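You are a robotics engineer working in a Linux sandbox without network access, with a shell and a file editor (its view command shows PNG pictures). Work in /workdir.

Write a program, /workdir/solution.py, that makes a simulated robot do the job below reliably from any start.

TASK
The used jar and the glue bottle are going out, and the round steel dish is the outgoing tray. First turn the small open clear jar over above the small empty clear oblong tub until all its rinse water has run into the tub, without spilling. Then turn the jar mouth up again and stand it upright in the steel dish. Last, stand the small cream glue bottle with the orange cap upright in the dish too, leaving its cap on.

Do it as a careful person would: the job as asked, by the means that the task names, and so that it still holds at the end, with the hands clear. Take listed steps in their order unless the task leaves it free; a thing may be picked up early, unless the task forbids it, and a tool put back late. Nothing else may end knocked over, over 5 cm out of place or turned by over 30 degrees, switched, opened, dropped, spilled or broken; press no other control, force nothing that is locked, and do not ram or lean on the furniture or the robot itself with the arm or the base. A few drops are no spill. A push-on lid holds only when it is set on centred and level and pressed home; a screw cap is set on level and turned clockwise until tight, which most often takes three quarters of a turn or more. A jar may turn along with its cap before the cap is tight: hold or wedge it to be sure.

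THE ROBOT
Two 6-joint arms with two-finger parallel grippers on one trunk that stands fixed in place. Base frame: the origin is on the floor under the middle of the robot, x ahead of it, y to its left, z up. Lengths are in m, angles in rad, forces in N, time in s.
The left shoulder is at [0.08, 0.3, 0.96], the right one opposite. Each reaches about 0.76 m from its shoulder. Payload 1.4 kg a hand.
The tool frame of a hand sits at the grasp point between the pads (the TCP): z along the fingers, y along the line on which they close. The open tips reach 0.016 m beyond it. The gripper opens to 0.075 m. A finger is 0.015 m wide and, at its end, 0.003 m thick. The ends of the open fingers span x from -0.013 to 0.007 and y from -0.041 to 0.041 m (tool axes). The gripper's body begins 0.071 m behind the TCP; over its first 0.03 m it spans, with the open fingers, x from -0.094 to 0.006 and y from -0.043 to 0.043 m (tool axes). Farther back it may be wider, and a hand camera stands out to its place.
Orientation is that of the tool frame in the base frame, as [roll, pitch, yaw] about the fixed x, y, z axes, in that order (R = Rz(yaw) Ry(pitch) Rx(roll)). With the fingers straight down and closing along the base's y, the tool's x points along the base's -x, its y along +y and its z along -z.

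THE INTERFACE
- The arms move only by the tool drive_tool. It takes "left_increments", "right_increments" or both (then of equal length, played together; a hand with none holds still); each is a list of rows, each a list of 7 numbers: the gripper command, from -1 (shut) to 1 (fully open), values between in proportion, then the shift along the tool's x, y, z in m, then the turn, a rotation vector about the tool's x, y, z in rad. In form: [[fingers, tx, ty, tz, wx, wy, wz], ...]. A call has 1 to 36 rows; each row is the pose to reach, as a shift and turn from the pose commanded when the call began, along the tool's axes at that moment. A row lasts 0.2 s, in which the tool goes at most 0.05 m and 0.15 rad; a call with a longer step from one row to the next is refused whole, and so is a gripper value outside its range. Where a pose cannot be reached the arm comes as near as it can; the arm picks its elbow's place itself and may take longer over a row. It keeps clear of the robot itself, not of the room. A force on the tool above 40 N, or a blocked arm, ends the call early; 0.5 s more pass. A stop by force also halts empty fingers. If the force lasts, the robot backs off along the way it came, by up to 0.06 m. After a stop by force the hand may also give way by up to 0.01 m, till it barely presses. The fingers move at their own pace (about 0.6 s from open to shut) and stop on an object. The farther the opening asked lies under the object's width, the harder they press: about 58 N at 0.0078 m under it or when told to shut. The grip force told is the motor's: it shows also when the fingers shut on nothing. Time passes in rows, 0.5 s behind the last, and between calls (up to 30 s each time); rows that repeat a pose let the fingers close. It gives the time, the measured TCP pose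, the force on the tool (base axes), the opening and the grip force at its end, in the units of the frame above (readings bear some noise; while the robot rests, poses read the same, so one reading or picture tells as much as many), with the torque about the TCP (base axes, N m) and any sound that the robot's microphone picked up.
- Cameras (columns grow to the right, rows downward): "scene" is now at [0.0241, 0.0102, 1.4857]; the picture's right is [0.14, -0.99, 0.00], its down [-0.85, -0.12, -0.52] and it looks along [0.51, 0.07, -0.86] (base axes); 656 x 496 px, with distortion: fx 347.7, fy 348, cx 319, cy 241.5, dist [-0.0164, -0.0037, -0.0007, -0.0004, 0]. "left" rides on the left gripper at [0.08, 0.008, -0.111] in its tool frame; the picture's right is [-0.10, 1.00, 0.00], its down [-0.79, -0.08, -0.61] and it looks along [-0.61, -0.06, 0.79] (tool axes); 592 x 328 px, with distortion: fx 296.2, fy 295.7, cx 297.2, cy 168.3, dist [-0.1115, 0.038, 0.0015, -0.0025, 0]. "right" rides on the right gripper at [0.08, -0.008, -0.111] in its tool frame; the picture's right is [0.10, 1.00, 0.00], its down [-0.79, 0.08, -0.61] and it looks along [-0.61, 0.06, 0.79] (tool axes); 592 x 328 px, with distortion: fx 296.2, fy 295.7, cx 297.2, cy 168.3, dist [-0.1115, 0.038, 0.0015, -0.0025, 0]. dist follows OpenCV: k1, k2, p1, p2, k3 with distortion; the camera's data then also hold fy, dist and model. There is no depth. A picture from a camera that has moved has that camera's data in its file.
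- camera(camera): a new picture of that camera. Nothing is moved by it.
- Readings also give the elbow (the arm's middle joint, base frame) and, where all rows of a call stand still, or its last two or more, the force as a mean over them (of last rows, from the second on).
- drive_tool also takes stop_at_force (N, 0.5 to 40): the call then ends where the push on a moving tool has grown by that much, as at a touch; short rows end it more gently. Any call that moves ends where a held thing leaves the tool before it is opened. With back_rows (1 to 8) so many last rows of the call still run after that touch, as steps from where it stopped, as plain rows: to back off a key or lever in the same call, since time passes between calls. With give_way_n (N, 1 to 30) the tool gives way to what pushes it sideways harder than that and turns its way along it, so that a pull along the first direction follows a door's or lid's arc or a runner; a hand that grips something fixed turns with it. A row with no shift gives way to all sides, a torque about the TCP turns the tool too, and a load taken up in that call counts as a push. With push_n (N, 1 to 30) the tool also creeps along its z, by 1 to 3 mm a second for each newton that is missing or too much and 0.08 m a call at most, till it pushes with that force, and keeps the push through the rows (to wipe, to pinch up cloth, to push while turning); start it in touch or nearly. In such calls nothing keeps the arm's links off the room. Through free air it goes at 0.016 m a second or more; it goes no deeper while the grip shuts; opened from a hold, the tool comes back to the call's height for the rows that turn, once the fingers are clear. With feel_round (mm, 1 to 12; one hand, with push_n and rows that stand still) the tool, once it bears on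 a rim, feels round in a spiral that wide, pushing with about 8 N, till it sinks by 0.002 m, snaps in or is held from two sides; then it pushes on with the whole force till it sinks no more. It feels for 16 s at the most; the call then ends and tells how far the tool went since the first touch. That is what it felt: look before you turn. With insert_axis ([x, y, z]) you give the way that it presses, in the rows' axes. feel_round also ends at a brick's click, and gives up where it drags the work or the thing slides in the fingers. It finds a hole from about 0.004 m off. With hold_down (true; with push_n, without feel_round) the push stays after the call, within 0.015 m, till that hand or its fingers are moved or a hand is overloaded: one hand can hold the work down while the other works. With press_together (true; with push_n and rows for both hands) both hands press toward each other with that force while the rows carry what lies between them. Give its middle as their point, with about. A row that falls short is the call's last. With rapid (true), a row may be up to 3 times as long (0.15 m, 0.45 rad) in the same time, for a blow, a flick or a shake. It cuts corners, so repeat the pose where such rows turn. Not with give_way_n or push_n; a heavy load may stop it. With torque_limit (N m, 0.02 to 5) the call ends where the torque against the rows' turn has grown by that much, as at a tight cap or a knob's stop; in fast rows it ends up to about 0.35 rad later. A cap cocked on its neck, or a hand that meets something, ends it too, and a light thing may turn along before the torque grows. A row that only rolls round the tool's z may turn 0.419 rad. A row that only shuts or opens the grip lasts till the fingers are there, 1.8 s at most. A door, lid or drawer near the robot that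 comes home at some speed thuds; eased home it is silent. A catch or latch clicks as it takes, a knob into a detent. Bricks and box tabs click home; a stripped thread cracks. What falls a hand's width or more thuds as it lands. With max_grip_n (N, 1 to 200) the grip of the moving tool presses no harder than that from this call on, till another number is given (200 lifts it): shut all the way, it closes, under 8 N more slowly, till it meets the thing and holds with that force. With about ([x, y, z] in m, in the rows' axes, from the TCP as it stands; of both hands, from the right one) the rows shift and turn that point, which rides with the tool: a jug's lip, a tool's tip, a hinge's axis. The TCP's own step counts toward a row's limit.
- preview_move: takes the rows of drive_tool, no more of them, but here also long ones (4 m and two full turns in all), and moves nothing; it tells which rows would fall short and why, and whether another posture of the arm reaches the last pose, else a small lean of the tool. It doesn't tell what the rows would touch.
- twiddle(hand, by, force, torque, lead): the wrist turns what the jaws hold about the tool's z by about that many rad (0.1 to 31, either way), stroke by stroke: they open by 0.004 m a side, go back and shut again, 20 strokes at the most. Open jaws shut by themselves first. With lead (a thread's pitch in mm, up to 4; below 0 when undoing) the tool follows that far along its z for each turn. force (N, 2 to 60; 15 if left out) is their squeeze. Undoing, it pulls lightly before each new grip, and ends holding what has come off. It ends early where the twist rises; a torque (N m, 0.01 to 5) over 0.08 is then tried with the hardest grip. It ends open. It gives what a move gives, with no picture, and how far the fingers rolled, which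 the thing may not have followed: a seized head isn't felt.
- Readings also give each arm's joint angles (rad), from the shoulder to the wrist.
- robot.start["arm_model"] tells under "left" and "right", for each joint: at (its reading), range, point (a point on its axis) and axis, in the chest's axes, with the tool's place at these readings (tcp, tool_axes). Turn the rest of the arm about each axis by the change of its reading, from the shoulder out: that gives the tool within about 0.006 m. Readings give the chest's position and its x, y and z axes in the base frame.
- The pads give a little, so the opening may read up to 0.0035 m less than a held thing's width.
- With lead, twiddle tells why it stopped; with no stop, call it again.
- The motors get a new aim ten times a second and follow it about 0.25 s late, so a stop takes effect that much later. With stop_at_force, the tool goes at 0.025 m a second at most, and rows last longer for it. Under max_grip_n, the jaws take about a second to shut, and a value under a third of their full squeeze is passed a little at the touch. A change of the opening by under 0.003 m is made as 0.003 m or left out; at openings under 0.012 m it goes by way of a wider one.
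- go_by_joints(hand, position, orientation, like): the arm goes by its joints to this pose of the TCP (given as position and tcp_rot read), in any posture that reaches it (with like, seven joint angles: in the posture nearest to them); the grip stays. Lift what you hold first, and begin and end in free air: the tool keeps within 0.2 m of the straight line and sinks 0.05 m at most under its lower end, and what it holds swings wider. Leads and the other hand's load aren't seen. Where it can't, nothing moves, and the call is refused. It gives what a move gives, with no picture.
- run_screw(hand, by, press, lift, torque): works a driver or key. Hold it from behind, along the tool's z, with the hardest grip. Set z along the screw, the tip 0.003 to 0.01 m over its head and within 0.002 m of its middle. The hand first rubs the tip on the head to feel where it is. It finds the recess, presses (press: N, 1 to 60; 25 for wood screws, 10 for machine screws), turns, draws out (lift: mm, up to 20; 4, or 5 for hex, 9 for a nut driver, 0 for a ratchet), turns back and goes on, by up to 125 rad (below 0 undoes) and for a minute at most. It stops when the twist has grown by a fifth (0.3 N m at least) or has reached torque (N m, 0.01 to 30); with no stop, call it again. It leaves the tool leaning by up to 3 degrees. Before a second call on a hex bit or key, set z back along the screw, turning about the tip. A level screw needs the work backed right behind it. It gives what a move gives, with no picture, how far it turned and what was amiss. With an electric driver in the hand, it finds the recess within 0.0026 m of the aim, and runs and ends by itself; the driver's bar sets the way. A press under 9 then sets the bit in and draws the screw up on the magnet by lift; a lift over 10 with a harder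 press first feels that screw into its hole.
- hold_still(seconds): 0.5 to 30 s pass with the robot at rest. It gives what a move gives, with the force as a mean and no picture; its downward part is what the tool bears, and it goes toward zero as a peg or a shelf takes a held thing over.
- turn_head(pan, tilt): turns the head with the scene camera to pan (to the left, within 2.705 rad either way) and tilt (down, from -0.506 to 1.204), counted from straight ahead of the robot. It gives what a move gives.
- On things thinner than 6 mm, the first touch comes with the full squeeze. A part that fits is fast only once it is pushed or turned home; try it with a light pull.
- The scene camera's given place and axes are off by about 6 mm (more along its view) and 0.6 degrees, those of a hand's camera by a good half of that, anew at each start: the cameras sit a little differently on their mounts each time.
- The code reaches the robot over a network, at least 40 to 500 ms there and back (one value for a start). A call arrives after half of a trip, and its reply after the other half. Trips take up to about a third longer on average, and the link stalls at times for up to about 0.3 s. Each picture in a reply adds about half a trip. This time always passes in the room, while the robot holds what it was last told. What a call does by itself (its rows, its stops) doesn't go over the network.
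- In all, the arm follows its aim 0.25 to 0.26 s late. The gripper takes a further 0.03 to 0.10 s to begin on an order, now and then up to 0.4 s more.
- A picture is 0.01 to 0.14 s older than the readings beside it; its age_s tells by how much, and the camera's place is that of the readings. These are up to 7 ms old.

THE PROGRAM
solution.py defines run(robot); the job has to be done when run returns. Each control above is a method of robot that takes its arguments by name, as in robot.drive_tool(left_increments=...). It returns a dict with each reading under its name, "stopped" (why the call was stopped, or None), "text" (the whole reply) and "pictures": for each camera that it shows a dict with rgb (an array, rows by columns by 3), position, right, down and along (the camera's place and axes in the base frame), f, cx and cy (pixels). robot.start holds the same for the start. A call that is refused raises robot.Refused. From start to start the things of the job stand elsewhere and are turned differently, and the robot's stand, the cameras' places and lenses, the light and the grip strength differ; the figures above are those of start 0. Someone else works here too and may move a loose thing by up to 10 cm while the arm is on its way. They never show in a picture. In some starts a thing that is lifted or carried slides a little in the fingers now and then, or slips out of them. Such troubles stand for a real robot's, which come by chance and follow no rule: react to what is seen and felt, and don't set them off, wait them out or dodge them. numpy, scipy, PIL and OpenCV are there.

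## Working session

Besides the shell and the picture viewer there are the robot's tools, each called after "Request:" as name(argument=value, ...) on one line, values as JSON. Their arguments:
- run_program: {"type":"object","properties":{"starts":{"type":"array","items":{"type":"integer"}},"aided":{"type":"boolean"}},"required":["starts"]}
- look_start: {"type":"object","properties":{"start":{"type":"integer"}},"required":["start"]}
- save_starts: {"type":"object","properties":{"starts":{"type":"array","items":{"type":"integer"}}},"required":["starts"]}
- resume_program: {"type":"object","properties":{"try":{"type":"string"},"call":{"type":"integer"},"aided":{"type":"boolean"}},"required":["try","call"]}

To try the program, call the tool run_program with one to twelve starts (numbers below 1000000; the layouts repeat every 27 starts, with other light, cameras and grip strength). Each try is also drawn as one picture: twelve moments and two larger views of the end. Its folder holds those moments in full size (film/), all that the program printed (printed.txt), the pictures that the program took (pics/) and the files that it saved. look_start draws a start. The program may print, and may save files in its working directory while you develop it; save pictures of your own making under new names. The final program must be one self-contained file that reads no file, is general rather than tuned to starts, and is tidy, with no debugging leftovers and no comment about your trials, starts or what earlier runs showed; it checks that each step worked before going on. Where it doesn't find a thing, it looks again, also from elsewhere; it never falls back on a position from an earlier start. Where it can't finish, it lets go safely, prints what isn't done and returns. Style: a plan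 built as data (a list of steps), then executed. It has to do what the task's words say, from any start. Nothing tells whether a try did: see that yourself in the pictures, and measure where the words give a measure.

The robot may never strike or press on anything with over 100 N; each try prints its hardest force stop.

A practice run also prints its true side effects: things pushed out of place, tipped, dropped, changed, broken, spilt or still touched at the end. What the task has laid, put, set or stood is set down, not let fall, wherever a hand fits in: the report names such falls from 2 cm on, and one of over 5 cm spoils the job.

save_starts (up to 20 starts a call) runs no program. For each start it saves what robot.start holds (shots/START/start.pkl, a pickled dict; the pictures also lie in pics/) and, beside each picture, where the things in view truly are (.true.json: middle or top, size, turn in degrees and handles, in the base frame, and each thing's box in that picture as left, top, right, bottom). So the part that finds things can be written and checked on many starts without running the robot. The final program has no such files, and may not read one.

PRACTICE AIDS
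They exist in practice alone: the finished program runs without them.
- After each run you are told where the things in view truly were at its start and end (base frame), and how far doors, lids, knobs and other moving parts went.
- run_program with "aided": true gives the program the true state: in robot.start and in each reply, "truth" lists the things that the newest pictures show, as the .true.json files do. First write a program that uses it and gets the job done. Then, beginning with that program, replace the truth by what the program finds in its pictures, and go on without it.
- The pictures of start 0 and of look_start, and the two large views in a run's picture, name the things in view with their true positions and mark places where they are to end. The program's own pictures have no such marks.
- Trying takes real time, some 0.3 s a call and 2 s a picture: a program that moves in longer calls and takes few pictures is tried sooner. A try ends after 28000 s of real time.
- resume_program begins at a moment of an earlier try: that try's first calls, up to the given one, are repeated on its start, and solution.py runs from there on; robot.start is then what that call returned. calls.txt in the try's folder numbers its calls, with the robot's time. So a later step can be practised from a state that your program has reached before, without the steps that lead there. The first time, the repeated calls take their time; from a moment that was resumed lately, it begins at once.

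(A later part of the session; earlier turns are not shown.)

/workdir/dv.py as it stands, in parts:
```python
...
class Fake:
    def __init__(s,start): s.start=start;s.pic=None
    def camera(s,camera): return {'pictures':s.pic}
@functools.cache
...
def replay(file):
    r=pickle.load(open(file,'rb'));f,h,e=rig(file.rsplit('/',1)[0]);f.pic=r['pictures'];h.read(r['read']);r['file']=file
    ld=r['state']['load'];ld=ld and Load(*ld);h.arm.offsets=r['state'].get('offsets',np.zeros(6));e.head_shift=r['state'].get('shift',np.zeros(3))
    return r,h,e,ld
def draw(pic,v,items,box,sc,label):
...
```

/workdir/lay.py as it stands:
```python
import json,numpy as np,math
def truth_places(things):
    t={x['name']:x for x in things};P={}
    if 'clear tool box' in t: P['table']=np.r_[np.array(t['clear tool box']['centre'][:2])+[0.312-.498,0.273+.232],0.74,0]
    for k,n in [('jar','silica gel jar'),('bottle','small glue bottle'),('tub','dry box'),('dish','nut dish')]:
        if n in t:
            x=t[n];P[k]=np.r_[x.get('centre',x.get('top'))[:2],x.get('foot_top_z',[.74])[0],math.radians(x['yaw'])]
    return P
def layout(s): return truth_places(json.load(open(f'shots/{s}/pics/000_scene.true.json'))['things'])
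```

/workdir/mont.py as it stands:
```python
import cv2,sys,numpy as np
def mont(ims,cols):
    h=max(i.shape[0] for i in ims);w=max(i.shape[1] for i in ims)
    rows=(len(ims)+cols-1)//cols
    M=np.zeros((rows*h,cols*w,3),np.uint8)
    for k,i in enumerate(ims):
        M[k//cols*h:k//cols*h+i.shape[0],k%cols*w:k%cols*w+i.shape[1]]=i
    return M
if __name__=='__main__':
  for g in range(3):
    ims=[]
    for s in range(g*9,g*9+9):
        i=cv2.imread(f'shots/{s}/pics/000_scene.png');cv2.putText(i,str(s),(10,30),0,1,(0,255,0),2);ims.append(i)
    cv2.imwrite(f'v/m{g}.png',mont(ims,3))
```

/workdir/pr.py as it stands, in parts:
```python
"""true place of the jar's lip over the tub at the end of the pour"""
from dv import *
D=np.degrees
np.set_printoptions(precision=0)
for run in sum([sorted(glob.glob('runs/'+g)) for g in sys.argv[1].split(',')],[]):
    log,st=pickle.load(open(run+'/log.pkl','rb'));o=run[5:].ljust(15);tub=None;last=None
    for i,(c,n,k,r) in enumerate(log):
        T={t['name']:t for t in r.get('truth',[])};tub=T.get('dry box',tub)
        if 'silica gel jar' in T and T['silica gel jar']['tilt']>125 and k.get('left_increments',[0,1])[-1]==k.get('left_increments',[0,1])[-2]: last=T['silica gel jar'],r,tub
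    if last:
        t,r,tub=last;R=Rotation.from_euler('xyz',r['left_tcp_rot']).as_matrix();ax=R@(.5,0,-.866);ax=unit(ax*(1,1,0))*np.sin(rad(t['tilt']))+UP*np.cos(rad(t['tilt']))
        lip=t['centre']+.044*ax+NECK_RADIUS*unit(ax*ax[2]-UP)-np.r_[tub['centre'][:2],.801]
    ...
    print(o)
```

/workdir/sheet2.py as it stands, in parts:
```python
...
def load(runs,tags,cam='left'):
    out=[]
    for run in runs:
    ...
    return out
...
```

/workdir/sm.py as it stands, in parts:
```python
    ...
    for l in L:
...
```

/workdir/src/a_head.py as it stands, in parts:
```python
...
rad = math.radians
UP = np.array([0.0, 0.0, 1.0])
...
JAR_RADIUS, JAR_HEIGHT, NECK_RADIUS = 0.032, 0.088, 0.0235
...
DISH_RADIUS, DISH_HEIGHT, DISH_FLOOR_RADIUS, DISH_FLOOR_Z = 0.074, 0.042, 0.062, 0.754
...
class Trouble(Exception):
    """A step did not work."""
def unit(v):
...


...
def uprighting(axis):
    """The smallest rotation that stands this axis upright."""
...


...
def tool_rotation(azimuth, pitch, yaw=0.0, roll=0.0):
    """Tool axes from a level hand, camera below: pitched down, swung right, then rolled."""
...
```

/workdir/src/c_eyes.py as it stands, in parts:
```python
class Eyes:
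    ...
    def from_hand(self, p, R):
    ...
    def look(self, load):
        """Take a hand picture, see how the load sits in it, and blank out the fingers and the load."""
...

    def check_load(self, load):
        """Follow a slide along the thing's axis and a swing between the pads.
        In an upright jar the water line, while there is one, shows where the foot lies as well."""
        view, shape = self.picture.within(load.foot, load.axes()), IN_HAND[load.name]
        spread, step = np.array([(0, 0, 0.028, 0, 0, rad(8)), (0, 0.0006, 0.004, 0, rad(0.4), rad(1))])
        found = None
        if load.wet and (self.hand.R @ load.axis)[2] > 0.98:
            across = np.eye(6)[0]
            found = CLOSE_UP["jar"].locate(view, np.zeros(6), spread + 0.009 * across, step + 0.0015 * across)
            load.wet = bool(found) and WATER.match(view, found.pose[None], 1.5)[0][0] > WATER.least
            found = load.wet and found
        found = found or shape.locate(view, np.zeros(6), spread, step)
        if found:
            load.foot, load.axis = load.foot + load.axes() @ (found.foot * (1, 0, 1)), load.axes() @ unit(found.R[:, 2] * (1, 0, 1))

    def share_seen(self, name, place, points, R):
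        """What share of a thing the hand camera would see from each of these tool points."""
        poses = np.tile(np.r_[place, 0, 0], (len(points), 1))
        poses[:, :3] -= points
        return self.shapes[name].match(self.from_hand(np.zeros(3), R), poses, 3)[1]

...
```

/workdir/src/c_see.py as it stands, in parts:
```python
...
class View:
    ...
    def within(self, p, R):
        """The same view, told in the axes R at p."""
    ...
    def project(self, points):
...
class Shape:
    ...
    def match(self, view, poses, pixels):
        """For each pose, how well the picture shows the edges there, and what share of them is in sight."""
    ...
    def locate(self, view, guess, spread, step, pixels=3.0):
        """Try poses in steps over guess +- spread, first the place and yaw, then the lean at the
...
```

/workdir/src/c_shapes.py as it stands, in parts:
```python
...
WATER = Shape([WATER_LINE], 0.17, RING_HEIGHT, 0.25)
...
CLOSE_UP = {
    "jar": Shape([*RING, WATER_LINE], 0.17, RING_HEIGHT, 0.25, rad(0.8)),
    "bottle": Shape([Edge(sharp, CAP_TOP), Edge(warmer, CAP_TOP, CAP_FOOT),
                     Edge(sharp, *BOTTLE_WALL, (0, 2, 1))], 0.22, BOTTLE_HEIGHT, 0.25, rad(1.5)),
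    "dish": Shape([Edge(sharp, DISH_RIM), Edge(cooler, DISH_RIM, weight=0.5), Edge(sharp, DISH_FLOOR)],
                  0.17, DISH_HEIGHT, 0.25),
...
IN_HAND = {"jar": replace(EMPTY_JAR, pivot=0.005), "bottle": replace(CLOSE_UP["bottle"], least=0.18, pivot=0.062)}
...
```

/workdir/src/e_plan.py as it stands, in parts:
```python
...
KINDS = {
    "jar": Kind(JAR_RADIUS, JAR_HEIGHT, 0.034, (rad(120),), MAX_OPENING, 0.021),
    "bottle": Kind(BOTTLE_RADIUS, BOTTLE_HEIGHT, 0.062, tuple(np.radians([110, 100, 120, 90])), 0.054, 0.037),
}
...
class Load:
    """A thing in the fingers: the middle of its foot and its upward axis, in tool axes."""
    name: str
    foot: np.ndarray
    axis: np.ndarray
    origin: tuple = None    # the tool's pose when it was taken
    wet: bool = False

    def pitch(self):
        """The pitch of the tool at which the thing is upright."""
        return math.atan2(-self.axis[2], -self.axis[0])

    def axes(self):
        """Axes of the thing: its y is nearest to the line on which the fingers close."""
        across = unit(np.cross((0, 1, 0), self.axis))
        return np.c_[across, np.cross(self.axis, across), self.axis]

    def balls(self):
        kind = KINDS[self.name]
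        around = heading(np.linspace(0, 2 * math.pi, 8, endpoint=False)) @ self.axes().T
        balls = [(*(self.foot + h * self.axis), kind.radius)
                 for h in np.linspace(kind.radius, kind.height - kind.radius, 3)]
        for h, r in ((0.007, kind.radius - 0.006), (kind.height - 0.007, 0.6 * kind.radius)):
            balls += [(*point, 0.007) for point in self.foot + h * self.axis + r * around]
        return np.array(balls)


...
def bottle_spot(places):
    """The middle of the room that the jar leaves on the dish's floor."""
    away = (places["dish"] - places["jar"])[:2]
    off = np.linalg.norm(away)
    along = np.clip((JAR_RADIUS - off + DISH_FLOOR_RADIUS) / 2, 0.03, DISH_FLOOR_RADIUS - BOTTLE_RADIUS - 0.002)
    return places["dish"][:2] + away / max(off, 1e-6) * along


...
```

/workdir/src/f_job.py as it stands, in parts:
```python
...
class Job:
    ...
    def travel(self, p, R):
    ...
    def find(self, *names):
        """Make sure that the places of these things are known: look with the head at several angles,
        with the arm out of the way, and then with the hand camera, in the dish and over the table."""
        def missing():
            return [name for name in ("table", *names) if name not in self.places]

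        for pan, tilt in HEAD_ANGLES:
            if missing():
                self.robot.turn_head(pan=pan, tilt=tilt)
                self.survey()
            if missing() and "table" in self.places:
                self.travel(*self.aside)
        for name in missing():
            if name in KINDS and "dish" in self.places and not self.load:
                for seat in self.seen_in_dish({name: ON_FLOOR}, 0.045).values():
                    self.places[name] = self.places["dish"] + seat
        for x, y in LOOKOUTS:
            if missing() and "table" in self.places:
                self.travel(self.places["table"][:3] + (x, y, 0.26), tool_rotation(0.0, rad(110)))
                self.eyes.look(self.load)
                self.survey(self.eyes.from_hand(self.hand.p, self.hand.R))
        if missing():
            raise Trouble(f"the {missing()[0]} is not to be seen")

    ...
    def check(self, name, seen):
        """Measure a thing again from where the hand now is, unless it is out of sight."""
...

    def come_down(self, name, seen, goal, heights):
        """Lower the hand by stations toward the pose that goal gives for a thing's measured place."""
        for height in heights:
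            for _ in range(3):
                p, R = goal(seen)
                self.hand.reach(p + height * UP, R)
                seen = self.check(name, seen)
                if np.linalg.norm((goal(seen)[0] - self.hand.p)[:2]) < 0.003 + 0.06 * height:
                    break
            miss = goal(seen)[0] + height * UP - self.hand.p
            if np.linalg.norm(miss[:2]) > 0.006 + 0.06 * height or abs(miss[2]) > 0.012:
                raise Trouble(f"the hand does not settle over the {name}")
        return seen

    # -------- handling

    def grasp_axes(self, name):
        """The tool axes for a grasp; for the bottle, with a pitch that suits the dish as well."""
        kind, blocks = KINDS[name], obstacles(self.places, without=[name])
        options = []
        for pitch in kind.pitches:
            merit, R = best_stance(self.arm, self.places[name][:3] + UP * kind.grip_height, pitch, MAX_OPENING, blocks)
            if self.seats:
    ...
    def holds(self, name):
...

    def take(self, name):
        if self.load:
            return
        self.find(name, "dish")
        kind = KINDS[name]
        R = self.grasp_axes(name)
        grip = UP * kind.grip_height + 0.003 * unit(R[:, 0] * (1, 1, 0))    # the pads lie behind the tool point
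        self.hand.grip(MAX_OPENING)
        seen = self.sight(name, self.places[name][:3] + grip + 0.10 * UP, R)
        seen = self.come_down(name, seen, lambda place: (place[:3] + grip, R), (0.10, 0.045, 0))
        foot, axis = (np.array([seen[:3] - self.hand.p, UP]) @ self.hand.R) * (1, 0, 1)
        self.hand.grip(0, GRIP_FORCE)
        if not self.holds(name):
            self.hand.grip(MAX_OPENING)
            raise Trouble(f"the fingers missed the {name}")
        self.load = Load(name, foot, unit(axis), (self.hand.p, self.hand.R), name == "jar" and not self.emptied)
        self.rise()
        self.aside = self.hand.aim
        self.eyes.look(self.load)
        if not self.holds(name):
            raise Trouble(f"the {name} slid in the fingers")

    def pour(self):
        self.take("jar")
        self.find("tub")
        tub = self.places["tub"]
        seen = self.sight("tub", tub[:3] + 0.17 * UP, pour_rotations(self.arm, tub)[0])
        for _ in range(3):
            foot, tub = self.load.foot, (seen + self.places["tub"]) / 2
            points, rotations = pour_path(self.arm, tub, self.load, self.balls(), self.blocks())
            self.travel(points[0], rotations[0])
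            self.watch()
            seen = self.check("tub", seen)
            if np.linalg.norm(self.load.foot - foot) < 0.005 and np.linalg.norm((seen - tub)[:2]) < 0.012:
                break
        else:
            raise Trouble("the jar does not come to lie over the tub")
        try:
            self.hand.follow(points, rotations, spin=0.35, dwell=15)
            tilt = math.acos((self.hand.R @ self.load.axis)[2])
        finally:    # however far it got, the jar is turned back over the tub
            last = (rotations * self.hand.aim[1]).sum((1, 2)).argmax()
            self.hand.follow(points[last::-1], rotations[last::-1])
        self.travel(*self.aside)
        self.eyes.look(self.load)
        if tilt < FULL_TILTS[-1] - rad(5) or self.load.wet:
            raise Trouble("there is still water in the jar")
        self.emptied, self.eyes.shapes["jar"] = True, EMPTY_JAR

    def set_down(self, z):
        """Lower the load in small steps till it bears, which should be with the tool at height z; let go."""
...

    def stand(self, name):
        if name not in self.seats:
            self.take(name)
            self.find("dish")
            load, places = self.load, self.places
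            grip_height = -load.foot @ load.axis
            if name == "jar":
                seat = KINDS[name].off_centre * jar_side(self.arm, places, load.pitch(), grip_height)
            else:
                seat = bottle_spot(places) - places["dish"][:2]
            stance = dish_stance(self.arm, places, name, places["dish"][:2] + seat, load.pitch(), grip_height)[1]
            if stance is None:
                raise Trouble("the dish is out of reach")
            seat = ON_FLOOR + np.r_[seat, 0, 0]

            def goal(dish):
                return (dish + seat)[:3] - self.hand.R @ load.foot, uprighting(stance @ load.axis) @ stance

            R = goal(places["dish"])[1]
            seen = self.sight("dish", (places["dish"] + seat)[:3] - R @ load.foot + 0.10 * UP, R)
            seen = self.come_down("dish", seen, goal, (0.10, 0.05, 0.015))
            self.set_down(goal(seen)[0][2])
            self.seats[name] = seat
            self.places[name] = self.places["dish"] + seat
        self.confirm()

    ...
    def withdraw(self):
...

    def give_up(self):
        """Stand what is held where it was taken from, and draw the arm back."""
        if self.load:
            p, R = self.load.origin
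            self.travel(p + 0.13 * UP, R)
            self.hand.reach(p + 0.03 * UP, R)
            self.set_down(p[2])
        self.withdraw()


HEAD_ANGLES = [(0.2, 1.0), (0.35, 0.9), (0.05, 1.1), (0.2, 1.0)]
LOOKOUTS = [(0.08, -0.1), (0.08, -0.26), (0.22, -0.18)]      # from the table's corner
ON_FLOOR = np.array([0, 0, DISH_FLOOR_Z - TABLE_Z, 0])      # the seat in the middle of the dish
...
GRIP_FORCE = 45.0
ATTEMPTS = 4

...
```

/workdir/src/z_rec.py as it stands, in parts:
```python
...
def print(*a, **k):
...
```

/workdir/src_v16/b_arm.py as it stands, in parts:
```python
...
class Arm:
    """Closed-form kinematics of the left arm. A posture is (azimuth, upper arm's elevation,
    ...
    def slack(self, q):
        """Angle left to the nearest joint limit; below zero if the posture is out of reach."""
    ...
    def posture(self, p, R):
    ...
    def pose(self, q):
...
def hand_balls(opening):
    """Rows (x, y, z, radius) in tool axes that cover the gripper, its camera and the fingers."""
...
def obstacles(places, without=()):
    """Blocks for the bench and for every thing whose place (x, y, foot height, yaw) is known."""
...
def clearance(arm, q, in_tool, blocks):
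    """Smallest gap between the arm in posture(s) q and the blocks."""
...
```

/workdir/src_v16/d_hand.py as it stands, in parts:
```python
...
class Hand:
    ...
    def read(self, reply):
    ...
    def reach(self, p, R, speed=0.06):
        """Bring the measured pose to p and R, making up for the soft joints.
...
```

```bash
cd /workdir && export OMP_NUM_THREADS=1 OPENBLAS_NUM_THREADS=1; python3 sm.py '017_*' | cut -c1-210; python3 pr.py '017_*'; head -22 runs/017_start25/notes.txt | cut -c1-170
```

```text
== 017_start11 jar 0.36 Lj 0.35 tub 0.33 dish 0.32 c-jar 0.37 bottle 0.41 Lb 0.30 c-bottle 0.43 | jar 120 az 80 bottle 90 az -115 | grips 31 34 31 25 36 37 37 37 63 62 56 56 56 55
    * moved jar [ 0.379 -0.016  0.798] -> [ 0.377 -0.02   0.798] tilt 0 call 73
    * moved bottle [0.402 0.032 0.81 ] -> [0.402 0.028 0.809] tilt 0 call 88
    cpu 19 calls 92 seats {'jar': [-13, -24], 'bottle': [14, 24]} true {'jar': [-12, -24], 'bottle': [13, 24]}
== 017_start15 jar 0.37 Lj 0.33 tub 0.26 dish 0.30 c-jar 0.35 bottle 0.40 Lb 0.30 c-bottle 0.47 | jar 120 az 90 bottle 100 az -115 | grips 31 30 29 31 32 31 31 31 61 59 58 60 60
    cpu 18 calls 88 seats {'jar': [-4, -23], 'bottle': [11, 32]} true {'jar': [-5, -23], 'bottle': [8, 30]}
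== 017_start18 jar 0.33 Lj 0.39 tub 0.30 dish 0.30 c-jar 0.40 bottle 0.40 Lb 0.38 c-bottle 0.46 | jar 120 az 95 jar 120 az 95 bottle 100 az 70 | grips 30 37 42 39 39 38 39 38 59 60 60 60 60
    * stopped 17 stopped in row 8 (left hand): the held thing left the tool; the commanded pose is now the measured one
    Trouble while trying to take the jar: stopped in row 8 (left hand): the held thing left the tool; the commanded pose is now the measured one
    cpu 21 calls 110 seats {'jar': [-11, -16], 'bottle': [21, 30]} true {'jar': [-10, -18], 'bottle': [23, 30]}
== 017_start19 jar 0.36 Lj 0.38 tub 0.34 dish 0.29 c-jar 0.40 bottle 0.25 Lb 0.25 c-bottle 0.33 | jar 120 az 85 bottle 90 az 70 | grips 31 33 31 31 31 33 33 30 63 60 64 63 62 63 63
    cpu 18 calls 104 seats {'jar': [-18, -13], 'bottle': [27, 18]} true {'jar': [-19, -15], 'bottle': [26, 18]}
== 017_start20 jar 0.34 Lj 0.32 tub 0.31 dish 0.26 c-jar 0.34 bottle 0.42 Lb 0.35 c-bottle 0.47 | jar 120 az 90 bottle 100 az -130 | grips 60 55 61 55 55 53 55 54 59 55 57 56 55 56 56
    cpu 22 calls 95 seats {'jar': [-9, -18], 'bottle': [17, 33]} true {'jar': [-8, -20], 'bottle': [19, 33]}
== 017_start22 jar 0.32 Lj 0.34 tub 0.24 dish 0.27 c-jar 0.34 bottle 0.44 Lb 0.43 c-bottle 0.52 | jar 120 az 95 bottle 120 az 90 | grips 34 35 35 35 35 35 35 34 62 59 58 60 60
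    cpu 19 calls 103 seats {'jar': [-6, -29], 'bottle': [12, 30]} true {'jar': [-9, -28], 'bottle': [9, 30]}
== 017_start23 jar 0.34 Lj 0.40 tub 0.26 dish 0.30 c-jar 0.40 bottle 0.38 Lb 0.32 c-bottle 0.35 | jar 120 az 85 bottle 90 az -90 | grips 32 33 32 32 33 33 32 32 32 60 60 60 60 61
    cpu 19 calls 95 seats {'jar': [-12, -17], 'bottle': [27, 31]} true {'jar': [-13, -18], 'bottle': [21, 26]}
== 017_start24 jar 0.33 Lj 0.37 tub 0.26 dish 0.27 c-jar 0.38 bottle 0.33 Lb 0.30 c-bottle 0.41 | jar 120 az 90 bottle 90 az 85 | grips 29 28 28 27 29 29 27 27 57 61 57 57 56
    cpu 17 calls 100 seats {'jar': [-11, -19], 'bottle': [23, 30]} true {'jar': [-12, -21], 'bottle': [22, 26]}
== 017_start25 jar 0.09 Lj 0.37 tub 0.42 dish 0.40 | jar 120 az 80 | grips 74 76 75
    * stopped 24 stopped in row 30 (left hand): the held thing left the tool; the commanded pose is now the measured one
    *  24 heard: thud
    Trouble while trying to empty the jar into the tub: stopped in row 30 (left hand): the held thing left the tool; the commanded pose is now the measure
    44 p018 pour/take:jar/find:jar                       jar sc 0.09 NONE lag [ 0 -3 -4]
    47 p020 pour/take:jar/find:jar                       jar sc 0.11 NONE lag [2 2 4]
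    50 p022 pour/take:jar/find:jar                       jar sc 0.12 NONE lag [-2 -2 -3]
    Trouble while trying to empty the jar into the tub: the place is out of reach
    70 p030 pour/take:jar/find:jar                       jar sc 0.10 NONE lag [ 1 -1 -3]
    73 p032 pour/take:jar/find:jar                       jar sc 0.10 NONE lag [-1 -1 -1]
    76 p034 pour/take:jar/find:jar                       jar sc 0.11 NONE lag [-1 -2 -2]
    Trouble while trying to empty the jar into the tub: the place is out of reach
    96 p042 pour/take:jar/find:jar                       jar sc 0.11 NONE lag [ 1 -3 -3]
    99 p044 pour/take:jar/find:jar                       jar sc 0.11 NONE lag [-1 -1 -3]
    102 p046 pour/take:jar/find:jar                       jar sc 0.10 NONE lag [1 3 4]
    Trouble while trying to empty the jar into the tub: the place is out of reach
    Not done: empty the jar into the tub; stand the jar in the dish; take the glue bottle; stand the glue bottle in the dish; draw the hand back
    cpu 36 calls 108 seats {} true {'jar': [217, -121], 'bottle': [-114, 236]}
== 017_start26 jar 0.35 Lj 0.38 tub 0.33 dish 0.31 c-jar 0.29 bottle 0.30 Lb 0.33 c-bottle 0.48 | jar 120 az -115 bottle 90 az 60 | grips 33 32 33 33 32 29 29 31 60 61 61 62 62
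    cpu 17 calls 82 seats {'jar': [-12, -20], 'bottle': [14, 25]} true {'jar': [-12, -20], 'bottle': [14, 24]}
== 017_start4 jar 0.31 Lj 0.36 tub 0.33 dish 0.28 c-jar 0.39 bottle 0.38 Lb 0.27 c-bottle 0.49 | jar 120 az 95 bottle 90 az -105 | grips 33 34 34 33 31 32 31 31 63 62 57 57 57 57
    * moved jar [0.371 0.024 0.798] -> [0.368 0.02  0.798] tilt 0 call 76
    cpu 19 calls 97 seats {'jar': [-16, -24], 'bottle': [16, 20]} true {'jar': [-17, -24], 'bottle': [15, 21]}
== 017_start9 jar 0.37 Lj 0.39 tub 0.33 dish 0.31 c-jar 0.37 bottle 0.29 Lb 0.24 c-bottle 0.45 | jar 120 az 80 bottle 90 az 65 | grips 34 35 35 34 34 31 34 32 73 74 75 70 70 69 70
    * moved jar [ 0.321 -0.084  0.798] -> [ 0.318 -0.088  0.798] tilt 0 call 76
    cpu 19 calls 96 seats {'jar': [-11, -19], 'bottle': [20, 23]} true {'jar': [-17, -19], 'bottle': [19, 21]}
017_start11     tilt 142 lip [ -1.  -0. 142.]  across   -0
017_start15     tilt 141 lip [  5.  -4. 136.]  across    4
017_start18     tilt 143 lip [ 10.  -6. 150.]  across    8
017_start19     tilt 142 lip [  1.  -2. 161.]  across    2
017_start20     tilt 140 lip [  3.  -8. 153.]  across    6
017_start22     tilt 142 lip [  8.  -3. 144.]  across    8
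017_start23     tilt 142 lip [  5.  -4. 142.]  across   -5
017_start24     tilt 140 lip [  7.  -6. 152.]  across    8
017_start25    
017_start26     tilt 139 lip [  8.  -3. 166.]  across    6
017_start4      tilt 140 lip [  7.  -3. 138.]  across    3
017_start9      tilt 139 lip [  4.  -4. 162.]  across    3
    2 p001 survey [0.81 0.46 0.46 0.51 0.46] {'dish': [-2, -2], 'jar': [4, 1], 'bottle': [1, 0], 'tub': [1, -1]}
  grasp jar 120 az 80
    5 p002 survey [0.48 0.53 0.51] {'dish': [-1, 0], 'jar': [4, 1], 'bottle': [1, 0], 'tub': [2, -2]}
    6 p003 take:jar/sight:jar                           jar sc 0.37 d [0 0 2] rel [  -4   28 -136] true-app [1 2] lag [-1 -3 -1] off [-1.5  0.8 -0.8] sh [-5 -2]
    9 p004 take:jar/come_down:jar                       jar sc 0.43 d [ 1  2 -3] rel [   1    5 -137] true-app [1 0] lag [ 0  2 -3] 
   12 p005 take:jar/come_down:jar                       jar sc 0.43 d [ 0 -1  2] rel [  0   1 -77] true-app [1 1] lag [-3  1 -6] 
   14 p006 take:jar/come_down:jar                       jar sc 0.36 d [ 0 -1  1] rel [  0   1 -34] true-app [1 1] lag [-3  0 -6] 
   17 p007    load sc 0.37 grip [ 0  0 74] pitch 121 side 0 wet False 0.04 w 0.058
   19 p008 survey [0.42 0.51 0.36] {'dish': [-6, 5], 'bottle': [-4, -2], 'tub': [-4, -4]}
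   20 p009    load sc 0.40 grip [ 0  0 76] pitch 120 side 0 wet False 0.04 w 0.058
   20 p009 pour/sight:tub                               tub sc 0.47 d [ 3  1 -2] rel [  12   26 -229] true-app [-2  2] lag [ 5 -5  5] off [-1.9  0.9 -0.1] sh [-2 -2]
   22 p010 survey [0.45 0.5  0.29 0.29] {'dish': [-4, 5], 'bottle': [-1, -2], 'tub': None}
   23 p011    load sc 0.39 grip [ 0  0 75] pitch 120 side 0 wet False 0.04 w 0.0578
   23 p011 pour                                         tub sc 0.42 d [-1 -1  5] rel [ -24   -5 -163] true-app [-1  3] lag [ 4 -1 17] 
   * stopped 24 stopped in row 30 (left hand): the held thing left the tool; the commanded pose is now the measured one
   *  24 heard: thud
Trouble while trying to empty the jar into the tub: stopped in row 30 (left hand): the held thing left the tool; the commanded pose is now the measured one
   29 p012 survey [0.46 0.01 0.22 0.48 0.42] {'dish': [-4, -3], 'jar': None, 'bottle': [-1, -2], 'tub': [-3, -2]}
   31 p013 survey [0.46 0.22 0.49 0.42] {'dish': [-4, -2], 'jar': None, 'bottle': [-1, -2], 'tub': [-3, -3]}
   34 p014 survey [0.45 0.23 0.5  0.43] {'dish': [-6, -5], 'jar': None, 'bottle': [-2, -2], 'tub': [-6, -2]}
   37 p015 survey [0.48 0.22 0.47 0.42] {'dish': [-1, 4], 'jar': None, 'bottle': [1, -2], 'tub': [0, -3]}
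   40 p016 survey [0.47 0.22 0.47 0.42] {'dish': [-4, 3], 'jar': None, 'bottle': [0, -2], 'tub': [-3, -3]}
```

```bash
cd /workdir && grep -l "left the tool" runs/*/printed.txt runs/*/notes.txt runs/*/calls.txt 2>/dev/null; python3 - <<'E'
import pickle,numpy as np
for run,a,b in [('017_start18',15,21),('017_start25',15,18),('017_start20',14,18),('015_start13',19,24)]:
    log,st=pickle.load(open(f'runs/{run}/log.pkl','rb'))
    for c,n,k,r in log:
        if a<=c<=b:
            t=[x for x in r.get('truth',[]) if x['name']=='silica gel jar']
            print(run,c,n,len(k.get('left_increments',[])),'t',r['time'],r['left_position'],'w',r['left_grip_width'],'g',r['left_grasp_force'],t and (t[0]['centre'],t[0]['tilt']),(r['stopped'] or '')[:20])
E
```

```text
runs/009_start2/printed.txt
runs/010_start10/printed.txt
runs/010_start10/notes.txt
runs/010_start9/notes.txt
runs/014_start14/notes.txt
runs/015_start13/notes.txt
runs/017_start18/notes.txt
runs/017_start25/notes.txt
017_start18 16 drive_tool 2 t 22.3 [0.5773, 0.1501, 0.7766] w 0.0616 g 42.9 ([0.576, 0.152, 0.784], 0) 
017_start18 17 drive_tool 10 t 24.9 [0.5729, 0.1513, 0.8534] w 0.0219 g 0.0 ([0.564, 0.149, 0.784], 0) stopped in row 8 (le
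017_start18 18 hold_still 0 t 26.0 [0.5726, 0.1503, 0.8539] w 0.0 g 15.6 ([0.564, 0.149, 0.784], 0) 
017_start18 19 drive_tool 2 t 27.6 [0.5728, 0.1505, 0.8544] w 0.075 g 0.0 ([0.564, 0.149, 0.784], 0) 
017_start18 20 drive_tool 5 t 29.3 [0.571, 0.1508, 0.8828] w 0.075 g 0.0 ([0.564, 0.149, 0.784], 0) 
017_start18 21 drive_tool 17 t 33.4 [0.3977, 0.296, 0.961] w 0.075 g 0.0 ([0.564, 0.149, 0.784], 0) 
017_start25 15 drive_tool 2 t 26.2 [0.4376, 0.1267, 0.773] w 0.0627 g 39.8 ([0.437, 0.129, 0.784], 0) 
017_start25 16 drive_tool 11 t 29.4 [0.4319, 0.1291, 0.8864] w 0.058 g 38.8 ([0.431, 0.131, 0.856], 7) 
017_start25 18 drive_tool 12 t 33.8 [0.5794, -0.076, 0.9594] w 0.058 g 39.8 ([0.595, -0.07, 0.94], 48) 
017_start20 14 drive_tool 2 t 23.1 [0.5015, 0.1951, 0.7719] w 0.0627 g 40.2 ([0.501, 0.2, 0.784], 0) 
017_start20 15 drive_tool 11 t 26.1 [0.4968, 0.196, 0.8834] w 0.062 g 40.0 ([0.496, 0.201, 0.868], 2) 
017_start20 17 drive_tool 11 t 29.9 [0.5564, -0.0256, 0.9159] w 0.062 g 40.1 ([0.565, -0.014, 0.896], 39) 
015_start13 20 drive_tool 2 t 24.5 [0.5872, 0.1296, 0.7748] w 0.0628 g 49.9 ([0.589, 0.139, 0.784], 0) 
015_start13 21 drive_tool 10 t 27.1 [0.5875, 0.1301, 0.8692] w 0.0 g 38.0 ([0.582, 0.136, 0.784], 0) stopped in row 8 (le
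015_start13 22 hold_still 0 t 28.2 [0.5875, 0.13, 0.8693] w 0.0 g 39.3 ([0.582, 0.136, 0.784], 0) 
015_start13 23 drive_tool 2 t 29.6 [0.5876, 0.1303, 0.8693] w 0.0747 g 0.1 ([0.582, 0.136, 0.784], 0) 
015_start13 24 drive_tool 4 t 31.0 [0.5859, 0.1303, 0.8827] w 0.0747 g 0.1 ([0.582, 0.136, 0.784], 0) 
```

```bash
cd /workdir && python3 - <<'E'
import pickle,numpy as np
for run,a,b in [('017_start11',67,76),('017_start4',70,79),('017_start9',70,79)]:
    log,st=pickle.load(open(f'runs/{run}/log.pkl','rb'));T={}
    for c,n,k,r in log:
        T.update({x['name']:x for x in r.get('truth',[])})
        if a<=c<=b:
            d=np.array(T['nut dish']['top']);j=np.array(T['silica gel jar']['centre'])-d;bt=np.array(T['small glue bottle']['centre'])-d
            print(run,c,len(k.get('left_increments',[])),'jar',(j[:2]*1000).round(),'bottle',((bt-(0,0,.055))*1000).round(),T['small glue bottle']['tilt'],'gap',round(np.linalg.norm((bt-j)[:2])*1000-49))
E
grep -h "come_down:dish\|load sc" runs/017_start11/notes.txt | tail -9 | cut -c1-170
```

```text
017_start11 69 8 jar [-10. -20.] bottle [  8.  24. 102.] 0 gap -1
017_start11 70 3 jar [-10. -20.] bottle [ 11.  26. 107.] 1 gap 2
017_start11 72 7 jar [-10. -20.] bottle [12. 25. 63.] 8 gap 1
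017_start11 73 4 jar [-12. -24.] bottle [ 9. 26. 49.] 8 gap 5
017_start11 75 3 jar [-12. -24.] bottle [13. 29. 50.] 8 gap 10
017_start4 72 8 jar [-13. -18.] bottle [ 13.  20. 114.] 1 gap -3
017_start4 73 3 jar [-13. -18.] bottle [ 18.  21. 114.] 0 gap 1
017_start4 75 7 jar [-14. -20.] bottle [15. 18. 60.] 5 gap -1
017_start4 76 3 jar [-17. -24.] bottle [12. 19. 53.] 6 gap 3
017_start4 78 3 jar [-17. -24.] bottle [15. 25. 54.] 7 gap 10
017_start4 79 3 jar [-17. -24.] bottle [19. 26. 56.] 6 gap 13
017_start9 71 11 jar [-14. -15.] bottle [ 16.  18. 113.] 3 gap -4
017_start9 72 3 jar [-14. -15.] bottle [ 19.  21. 113.] 3 gap 0
017_start9 74 7 jar [-14. -15.] bottle [21. 22. 66.] 3 gap 2
017_start9 76 4 jar [-17. -19.] bottle [14. 17. 52.] 1 gap -1
017_start9 78 3 jar [-17. -19.] bottle [20. 22. 54.] 2 gap 6
   68 p027    load sc 0.30 grip [-3  0 62] pitch 92 side 0 wet False 0.03 w 0.033
   71 p028    load sc 0.30 grip [-4  0 56] pitch 99 side 0 wet False 0.03 w 0.033
   71 p028 stand:bottle/come_down:dish                  dish sc 0.33 d [ 2  5 -1] rel [ -12  -24 -175] true-app [ 3 -2] lag [1 0 8] 
   74 p029    load sc 0.35 grip [-4  0 56] pitch 99 side 0 wet False 0.03 w 0.033
   74 p029 stand:bottle/come_down:dish                  dish sc 0.36 d [ 0 -2  1] rel [ -10  -25 -116] true-app [ 3 -1] lag [ 1 -1 -2] 
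   76 p030    load sc 0.35 grip [-4  0 56] pitch 98 side 0 wet False 0.03 w 0.033
   76 p030 stand:bottle/come_down:dish                  dish sc 0.35 d [-2 -2  1] rel [ -15  -30 -117] true-app [5 1] lag [2 0 0] 
   79 p031    load sc 0.36 grip [-4  0 55] pitch 99 side 0 wet False 0.03 w 0.033
   79 p031 stand:bottle/come_down:dish                  dish sc 0.32 d [ 0  0 -1] rel [-15 -30 -85] true-app [5 1] lag [-1 -1 -2] 
```

```bash
cd /workdir && cat > dm.py <<'E'
"""draw the close-up fit of a thing"""
from dv import *
name=sys.argv[1];ims=[]
for f in sys.argv[2:]:
    f=glob.glob('runs/'+f+'*')[0];r,h,e,ld=replay(f);e.look(ld);v=e.from_hand(h.p,h.R)
    s=e.locate(name,r['state']['places'][name],.03,rad(1));S=CLOSE_UP[name]
    c=v.project(s.foot+UP*S.pivot*.6);w=110;x0=int(np.clip(c[0]-w,0,592-2*w));y0=int(np.clip(c[1]-w,0,328-2*w))
    print(f,round(s.score,2))
    ims.append(draw(r['pictures']['left'],v,[(S,s.foot,s.R,(0,255,0))],(x0,y0,x0+2*w,y0+2*w),2.2,f[5:-9]))
cv2.imwrite('v/a.png',np.vstack([np.hstack(ims[i:i+3]+[ims[0]*0]*(3-len(ims[i:i+3]))) for i in range(0,len(ims),3)]))
E
export OMP_NUM_THREADS=1 OPENBLAS_NUM_THREADS=1; grep -h "take:bottle/come_down" runs/017_start11/notes.txt runs/017_start22/notes.txt | cut -c1-130
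```

```text
   58 p022 take:bottle/come_down:bottle                 bottle sc 0.50 d [ 0  1 -2] rel [  -2   -2 -164] true-app [3 0] lag [-1  2
   60 p023 take:bottle/come_down:bottle                 bottle sc 0.56 d [1 0 1] rel [  -1   -3 -106] true-app [2 1] lag [-1  2 -3
   62 p024 take:bottle/come_down:bottle                 bottle sc 0.41 d [1 0 2] rel [ -1  -3 -60] true-app [1 1] lag [-2  1 -3] 
   65 p024 take:bottle/come_down:bottle                 bottle sc 0.49 d [ 1 -1  2] rel [   0    2 -162] true-app [-1  0] lag [1 2
   69 p025 take:bottle/come_down:bottle                 bottle sc 0.46 d [-1 -2  5] rel [  -1    0 -100] true-app [-1  2] lag [ 0 
   72 p026 take:bottle/come_down:bottle                 bottle sc 0.44 d [ 1  1 -1] rel [  3   4 -60] true-app [-2  1] lag [-1 -1 
   74 p027 take:bottle/come_down:bottle                 bottle sc 0.44 d [0 1 0] rel [  1   4 -63] true-app [-2  0] lag [ 0 -1 -2]
```

```bash
cd /workdir && export OMP_NUM_THREADS=1 OPENBLAS_NUM_THREADS=1; python3 dm.py bottle 017_start11/p022 017_start11/p023 017_start11/p024 017_start22/p024 017_start22/p025 017_start22/p026
```

```text
runs/017_start11/p022_left.pkl 0.5
runs/017_start11/p023_left.pkl 0.56
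runs/017_start11/p024_left.pkl 0.41
runs/017_start22/p024_left.pkl 0.48
runs/017_start22/p025_left.pkl 0.46
runs/017_start22/p026_left.pkl 0.44
```

View /workdir/v/a.png

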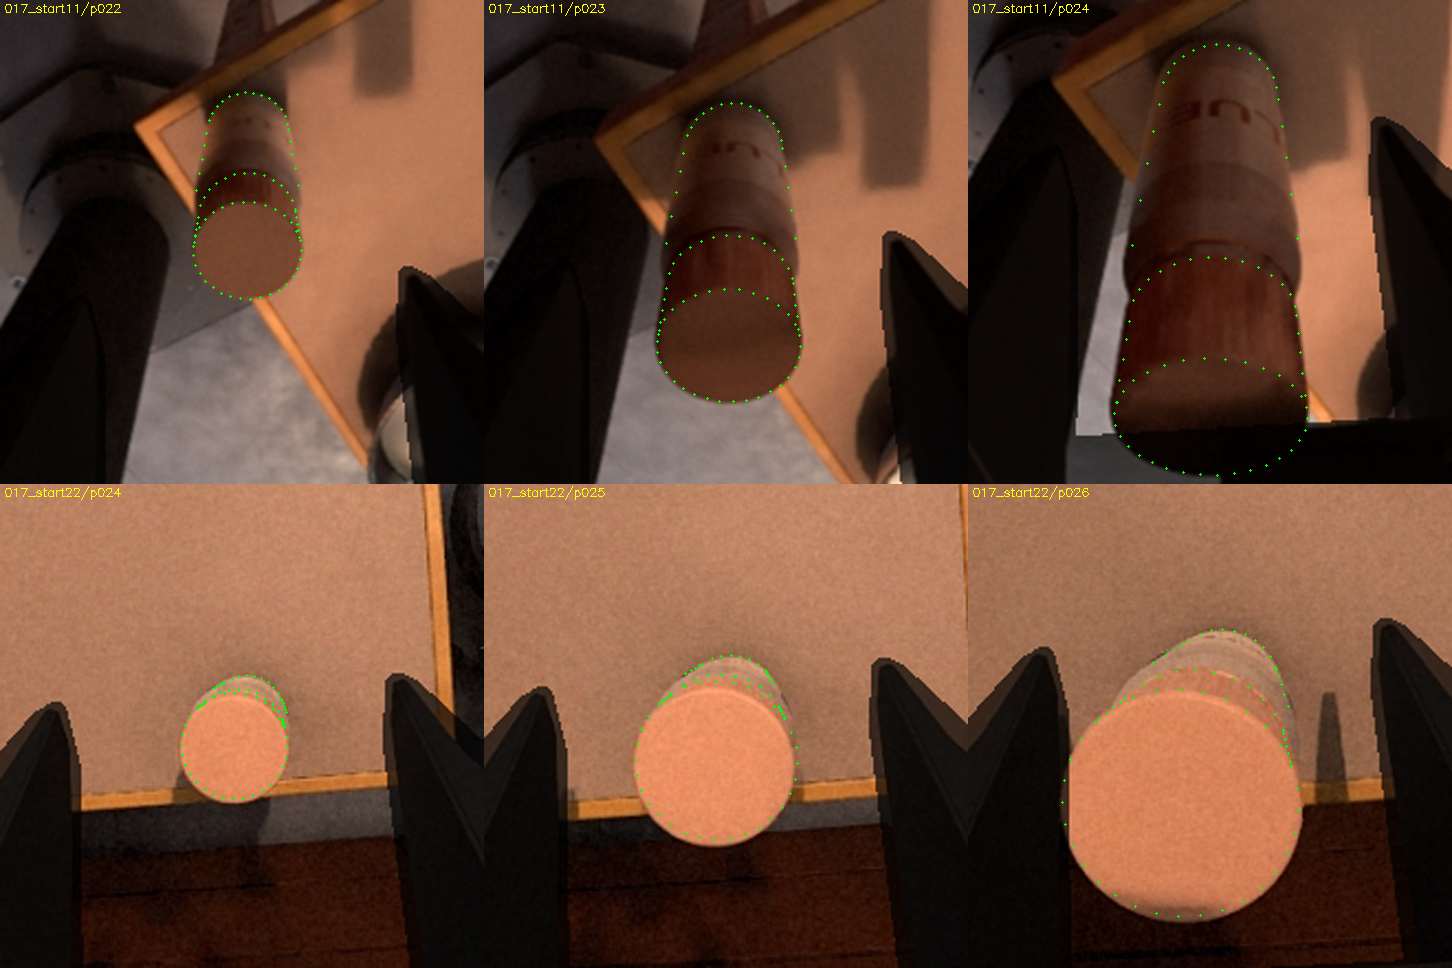

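```bash
cd /workdir && python3 - <<'E'
import pickle,glob,numpy as np
for run in sorted(glob.glob('runs/01[3-7]_*')):
    log,st=pickle.load(open(run+'/log.pkl','rb'));T={}
    for c,n,k,r in [(0,0,0,st)]+log:
        for x in r.get('truth',[]):
            p=np.array(x.get('centre',x.get('top',[0,0,0])))
            if x['name'] in T and np.linalg.norm(p-T[x['name']])>.015 and not any(w in x['name'] for w in('gel jar','glue bottle')): print(run,c,x['name'],T[x['name']],p)
            T[x['name']]=p
E
python3 - <<'E'
p='/workdir/src/c_eyes.py';s=open(p).read()
a=s.index('    def check_load');b=s.index('    def share_seen')
s=s[:a]+'''    def check_load(self, load):
        """Follow a slide along the thing's axis and, of the jar, a swing between the pads.
        In an upright jar the water line, while there is one, shows where the foot lies as well."""
        view, swing = self.picture.within(load.foot, load.axes()), rad(1) * (load.name == "jar")
        spread, step = np.array([(0, 0, 0.036, 0, 0, 8 * swing), (0, 0.0006, 0.004, 0, rad(0.4), swing)])
        found = None
        if load.wet and (self.hand.R @ load.axis)[2] > 0.98:
            across = np.eye(6)[0]
            found = CLOSE_UP["jar"].locate(view, np.zeros(6), spread + 0.009 * across, step + 0.0015 * across)
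            load.wet = bool(found) and WATER.match(view, found.pose[None], 1.5)[0][0] > WATER.least
            found = load.wet and found
        found = found or IN_HAND[load.name].locate(view, np.zeros(6), spread, step)
        if found:
            foot, axis = np.array([found.foot, found.R[:, 2]]) * (1, 0, 1) @ load.axes().T
            load.foot, load.axis = load.foot + foot, unit(axis)

'''+s[b:]
open(p,'w').write(s)

p='/workdir/src/e_plan.py';s=open(p).read()
s=s.replace("    origin: tuple = None    # the tool's pose when it was taken\n","    origin: tuple = None    # where its foot stood, and the tool axes when it was taken\n")
s=s.replace('''    def pitch(self):''','''    def grip_height(self):
        return -self.foot @ self.axis

    def pitch(self):''')
s=s.replace('''    """The middle of the room that the jar leaves on the dish's floor."""''','''    """A spot just beyond the middle of the room that the jar leaves on the dish's floor."""''')
s=s.replace("(JAR_RADIUS - off + DISH_FLOOR_RADIUS) / 2, 0.03,","(JAR_RADIUS - off + DISH_FLOOR_RADIUS) / 2 + 0.001, 0.03,")
open(p,'w').write(s)

p='/workdir/src/f_job.py';s=open(p).read()
a=s.index('    def come_down(');b=s.index('    # -------- handling')
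s=s[:a]+'''    def come_down(self, name, seen, goal, heights, way=UP):
        """Lower the hand by stations, which lie along a way, toward the pose that goal gives
        for a thing's measured place."""
        for height in heights:
            for _ in range(3):
                p, R = goal(seen)
                self.hand.reach(p + height * way, R)
                seen = self.check(name, seen)
                miss = goal(seen)[0] + height * way - self.hand.p
                if np.linalg.norm(miss[:2]) < 0.003 + 0.04 * height:
                    break
            if np.linalg.norm(miss[:2]) > 0.006 + 0.06 * height or abs(miss[2]) > 0.012:
                raise Trouble(f"the hand does not settle over the {name}")
        return seen

'''+s[b:]
s=s.replace("< 0.006\n\n    def take","< 0.005\n\n    def check_grip(self):\n        \"\"\"Put the load back, to be taken anew, if it has slid far in the fingers.\"\"\"\n        name = self.load.name\n        if not self.holds(name) or self.load.grip_height() > KINDS[name].grip_height + 0.016:\n            self.put_back()\n            raise Trouble(f\"the {name} slid in the fingers\")\n\n    def take")
s=s.replace("(self.hand.p, self.hand.R), name ==","(seen[:3], self.hand.R), name ==")
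s=s.replace('''        if not self.holds(name):
            raise Trouble(f"the {name} slid in the fingers")

    def pour''','''        self.check_grip()

    def pour''')
s=s.replace('''            raise Trouble("the jar does not come to lie over the tub")
''','''            raise Trouble("the jar does not come to lie over the tub")
        self.check_grip()
''')
s=s.replace('''            grip_height = -load.foot @ load.axis
''','''            grip_height, way = load.grip_height(), UP
''').replace('''                seat = bottle_spot(places) - places["dish"][:2]
''','''                seat = bottle_spot(places) - places["dish"][:2]
                way = np.r_[0.12 * unit(seat), 1]   # slants in from the side away from the jar
''').replace("goal, (0.10, 0.05, 0.015))","goal, (0.10, 0.05, 0.015), way)")
s=s.replace('''    def stand(self, name):''','''    def put_back(self):
        """Stand the load where it was taken from."""
        foot, R = self.load.origin
        R = uprighting(R @ self.load.axis) @ R
        p = foot - R @ self.load.foot
        self.travel(p + 0.07 * UP, R)
        for height in (0.05, 0.015):
            self.hand.reach(p + height * UP, R)
        self.set_down(p[2])

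    def stand(self, name):''')
a=s.index('    def give_up');b=s.index('HEAD_ANGLES = ')
s=s[:a]+'''    def give_up(self):
        if self.load:
            self.put_back()
        self.withdraw()


'''+s[b:]
s=s.replace("self.travel(self.places[\"table\"][:3] + (x, y, 0.26), tool_rotation(0.0, rad(110)))","self.travel(self.places[\"table\"][:3] + (x, y, 0.24), self.home[1])")
s=s.replace("LOOKOUTS = [(0.08, -0.1), (0.08, -0.26), (0.22, -0.18)]","LOOKOUTS = [(0.03, -0.08), (0.02, -0.26), (0.13, -0.17)]").replace("ATTEMPTS = 4","ATTEMPTS = 5")
open(p,'w').write(s)
E
cat lay.py; ./build.sh a_head b_arm c_see c_shapes d_hand c_eyes e_plan f_job z_rec
```

```text
runs/015_start17 25 dry box [ 0.615 -0.046  0.77 ] [ 0.617 -0.034  0.781]
runs/015_start17 26 dry box [ 0.617 -0.034  0.781] [ 0.624 -0.025  0.77 ]
import json,numpy as np,math
def truth_places(things):
    t={x['name']:x for x in things};P={}
    if 'clear tool box' in t: P['table']=np.r_[np.array(t['clear tool box']['centre'][:2])+[0.312-.498,0.273+.232],0.74,0]
    for k,n in [('jar','silica gel jar'),('bottle','small glue bottle'),('tub','dry box'),('dish','nut dish')]:
        if n in t:
            x=t[n];P[k]=np.r_[x.get('centre',x.get('top'))[:2],x.get('foot_top_z',[.74])[0],math.radians(x['yaw'])]
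    return P
def layout(s): return truth_places(json.load(open(f'shots/{s}/pics/000_scene.true.json'))['things'])
1347 ../solution.py
```

```bash
cd /workdir && cat > t28.py <<'E'
from dv import *
from lay import layout
st=pickle.load(open('shots/0/start.pkl','rb'));arm=Arm(st);R=Rotation.from_euler('xyz',st['left_tcp_rot']).as_matrix()
seen=set()
for s in range(27):
    P=layout(s)
    if 'table' not in P: continue
    k=tuple(P['table'][:2].round(2))
    if k in seen: continue
    seen.add(k);B=obstacles(P);o=[]
    for x,y in [(0.03, -0.08), (0.02, -0.26), (0.13, -0.17)]:
        q=arm.posture(P['table'][:3]+(x,y,.24),R);o.append((round(float(np.degrees(arm.slack(q)))),round(float(clearance(arm,q,hand_balls(.075),B))*1000)))
    print(s,k,o)
E
export OMP_NUM_THREADS=1 OPENBLAS_NUM_THREADS=1; python3 t28.py
```

```text
0 (np.float64(0.36), np.float64(0.22)) [(3, 111), (-18, 102), (-16, 110)]
1 (np.float64(0.31), np.float64(0.27)) [(9, 112), (0, 86), (-19, 118)]
2 (np.float64(0.31), np.float64(0.22)) [(8, 124), (-12, 86), (-18, 100)]
7 (np.float64(0.26), np.float64(0.27)) [(11, 112), (5, 86), (0, 136)]
8 (np.float64(0.26), np.float64(0.22)) [(11, 138), (-1, 86), (-7, 111)]
```

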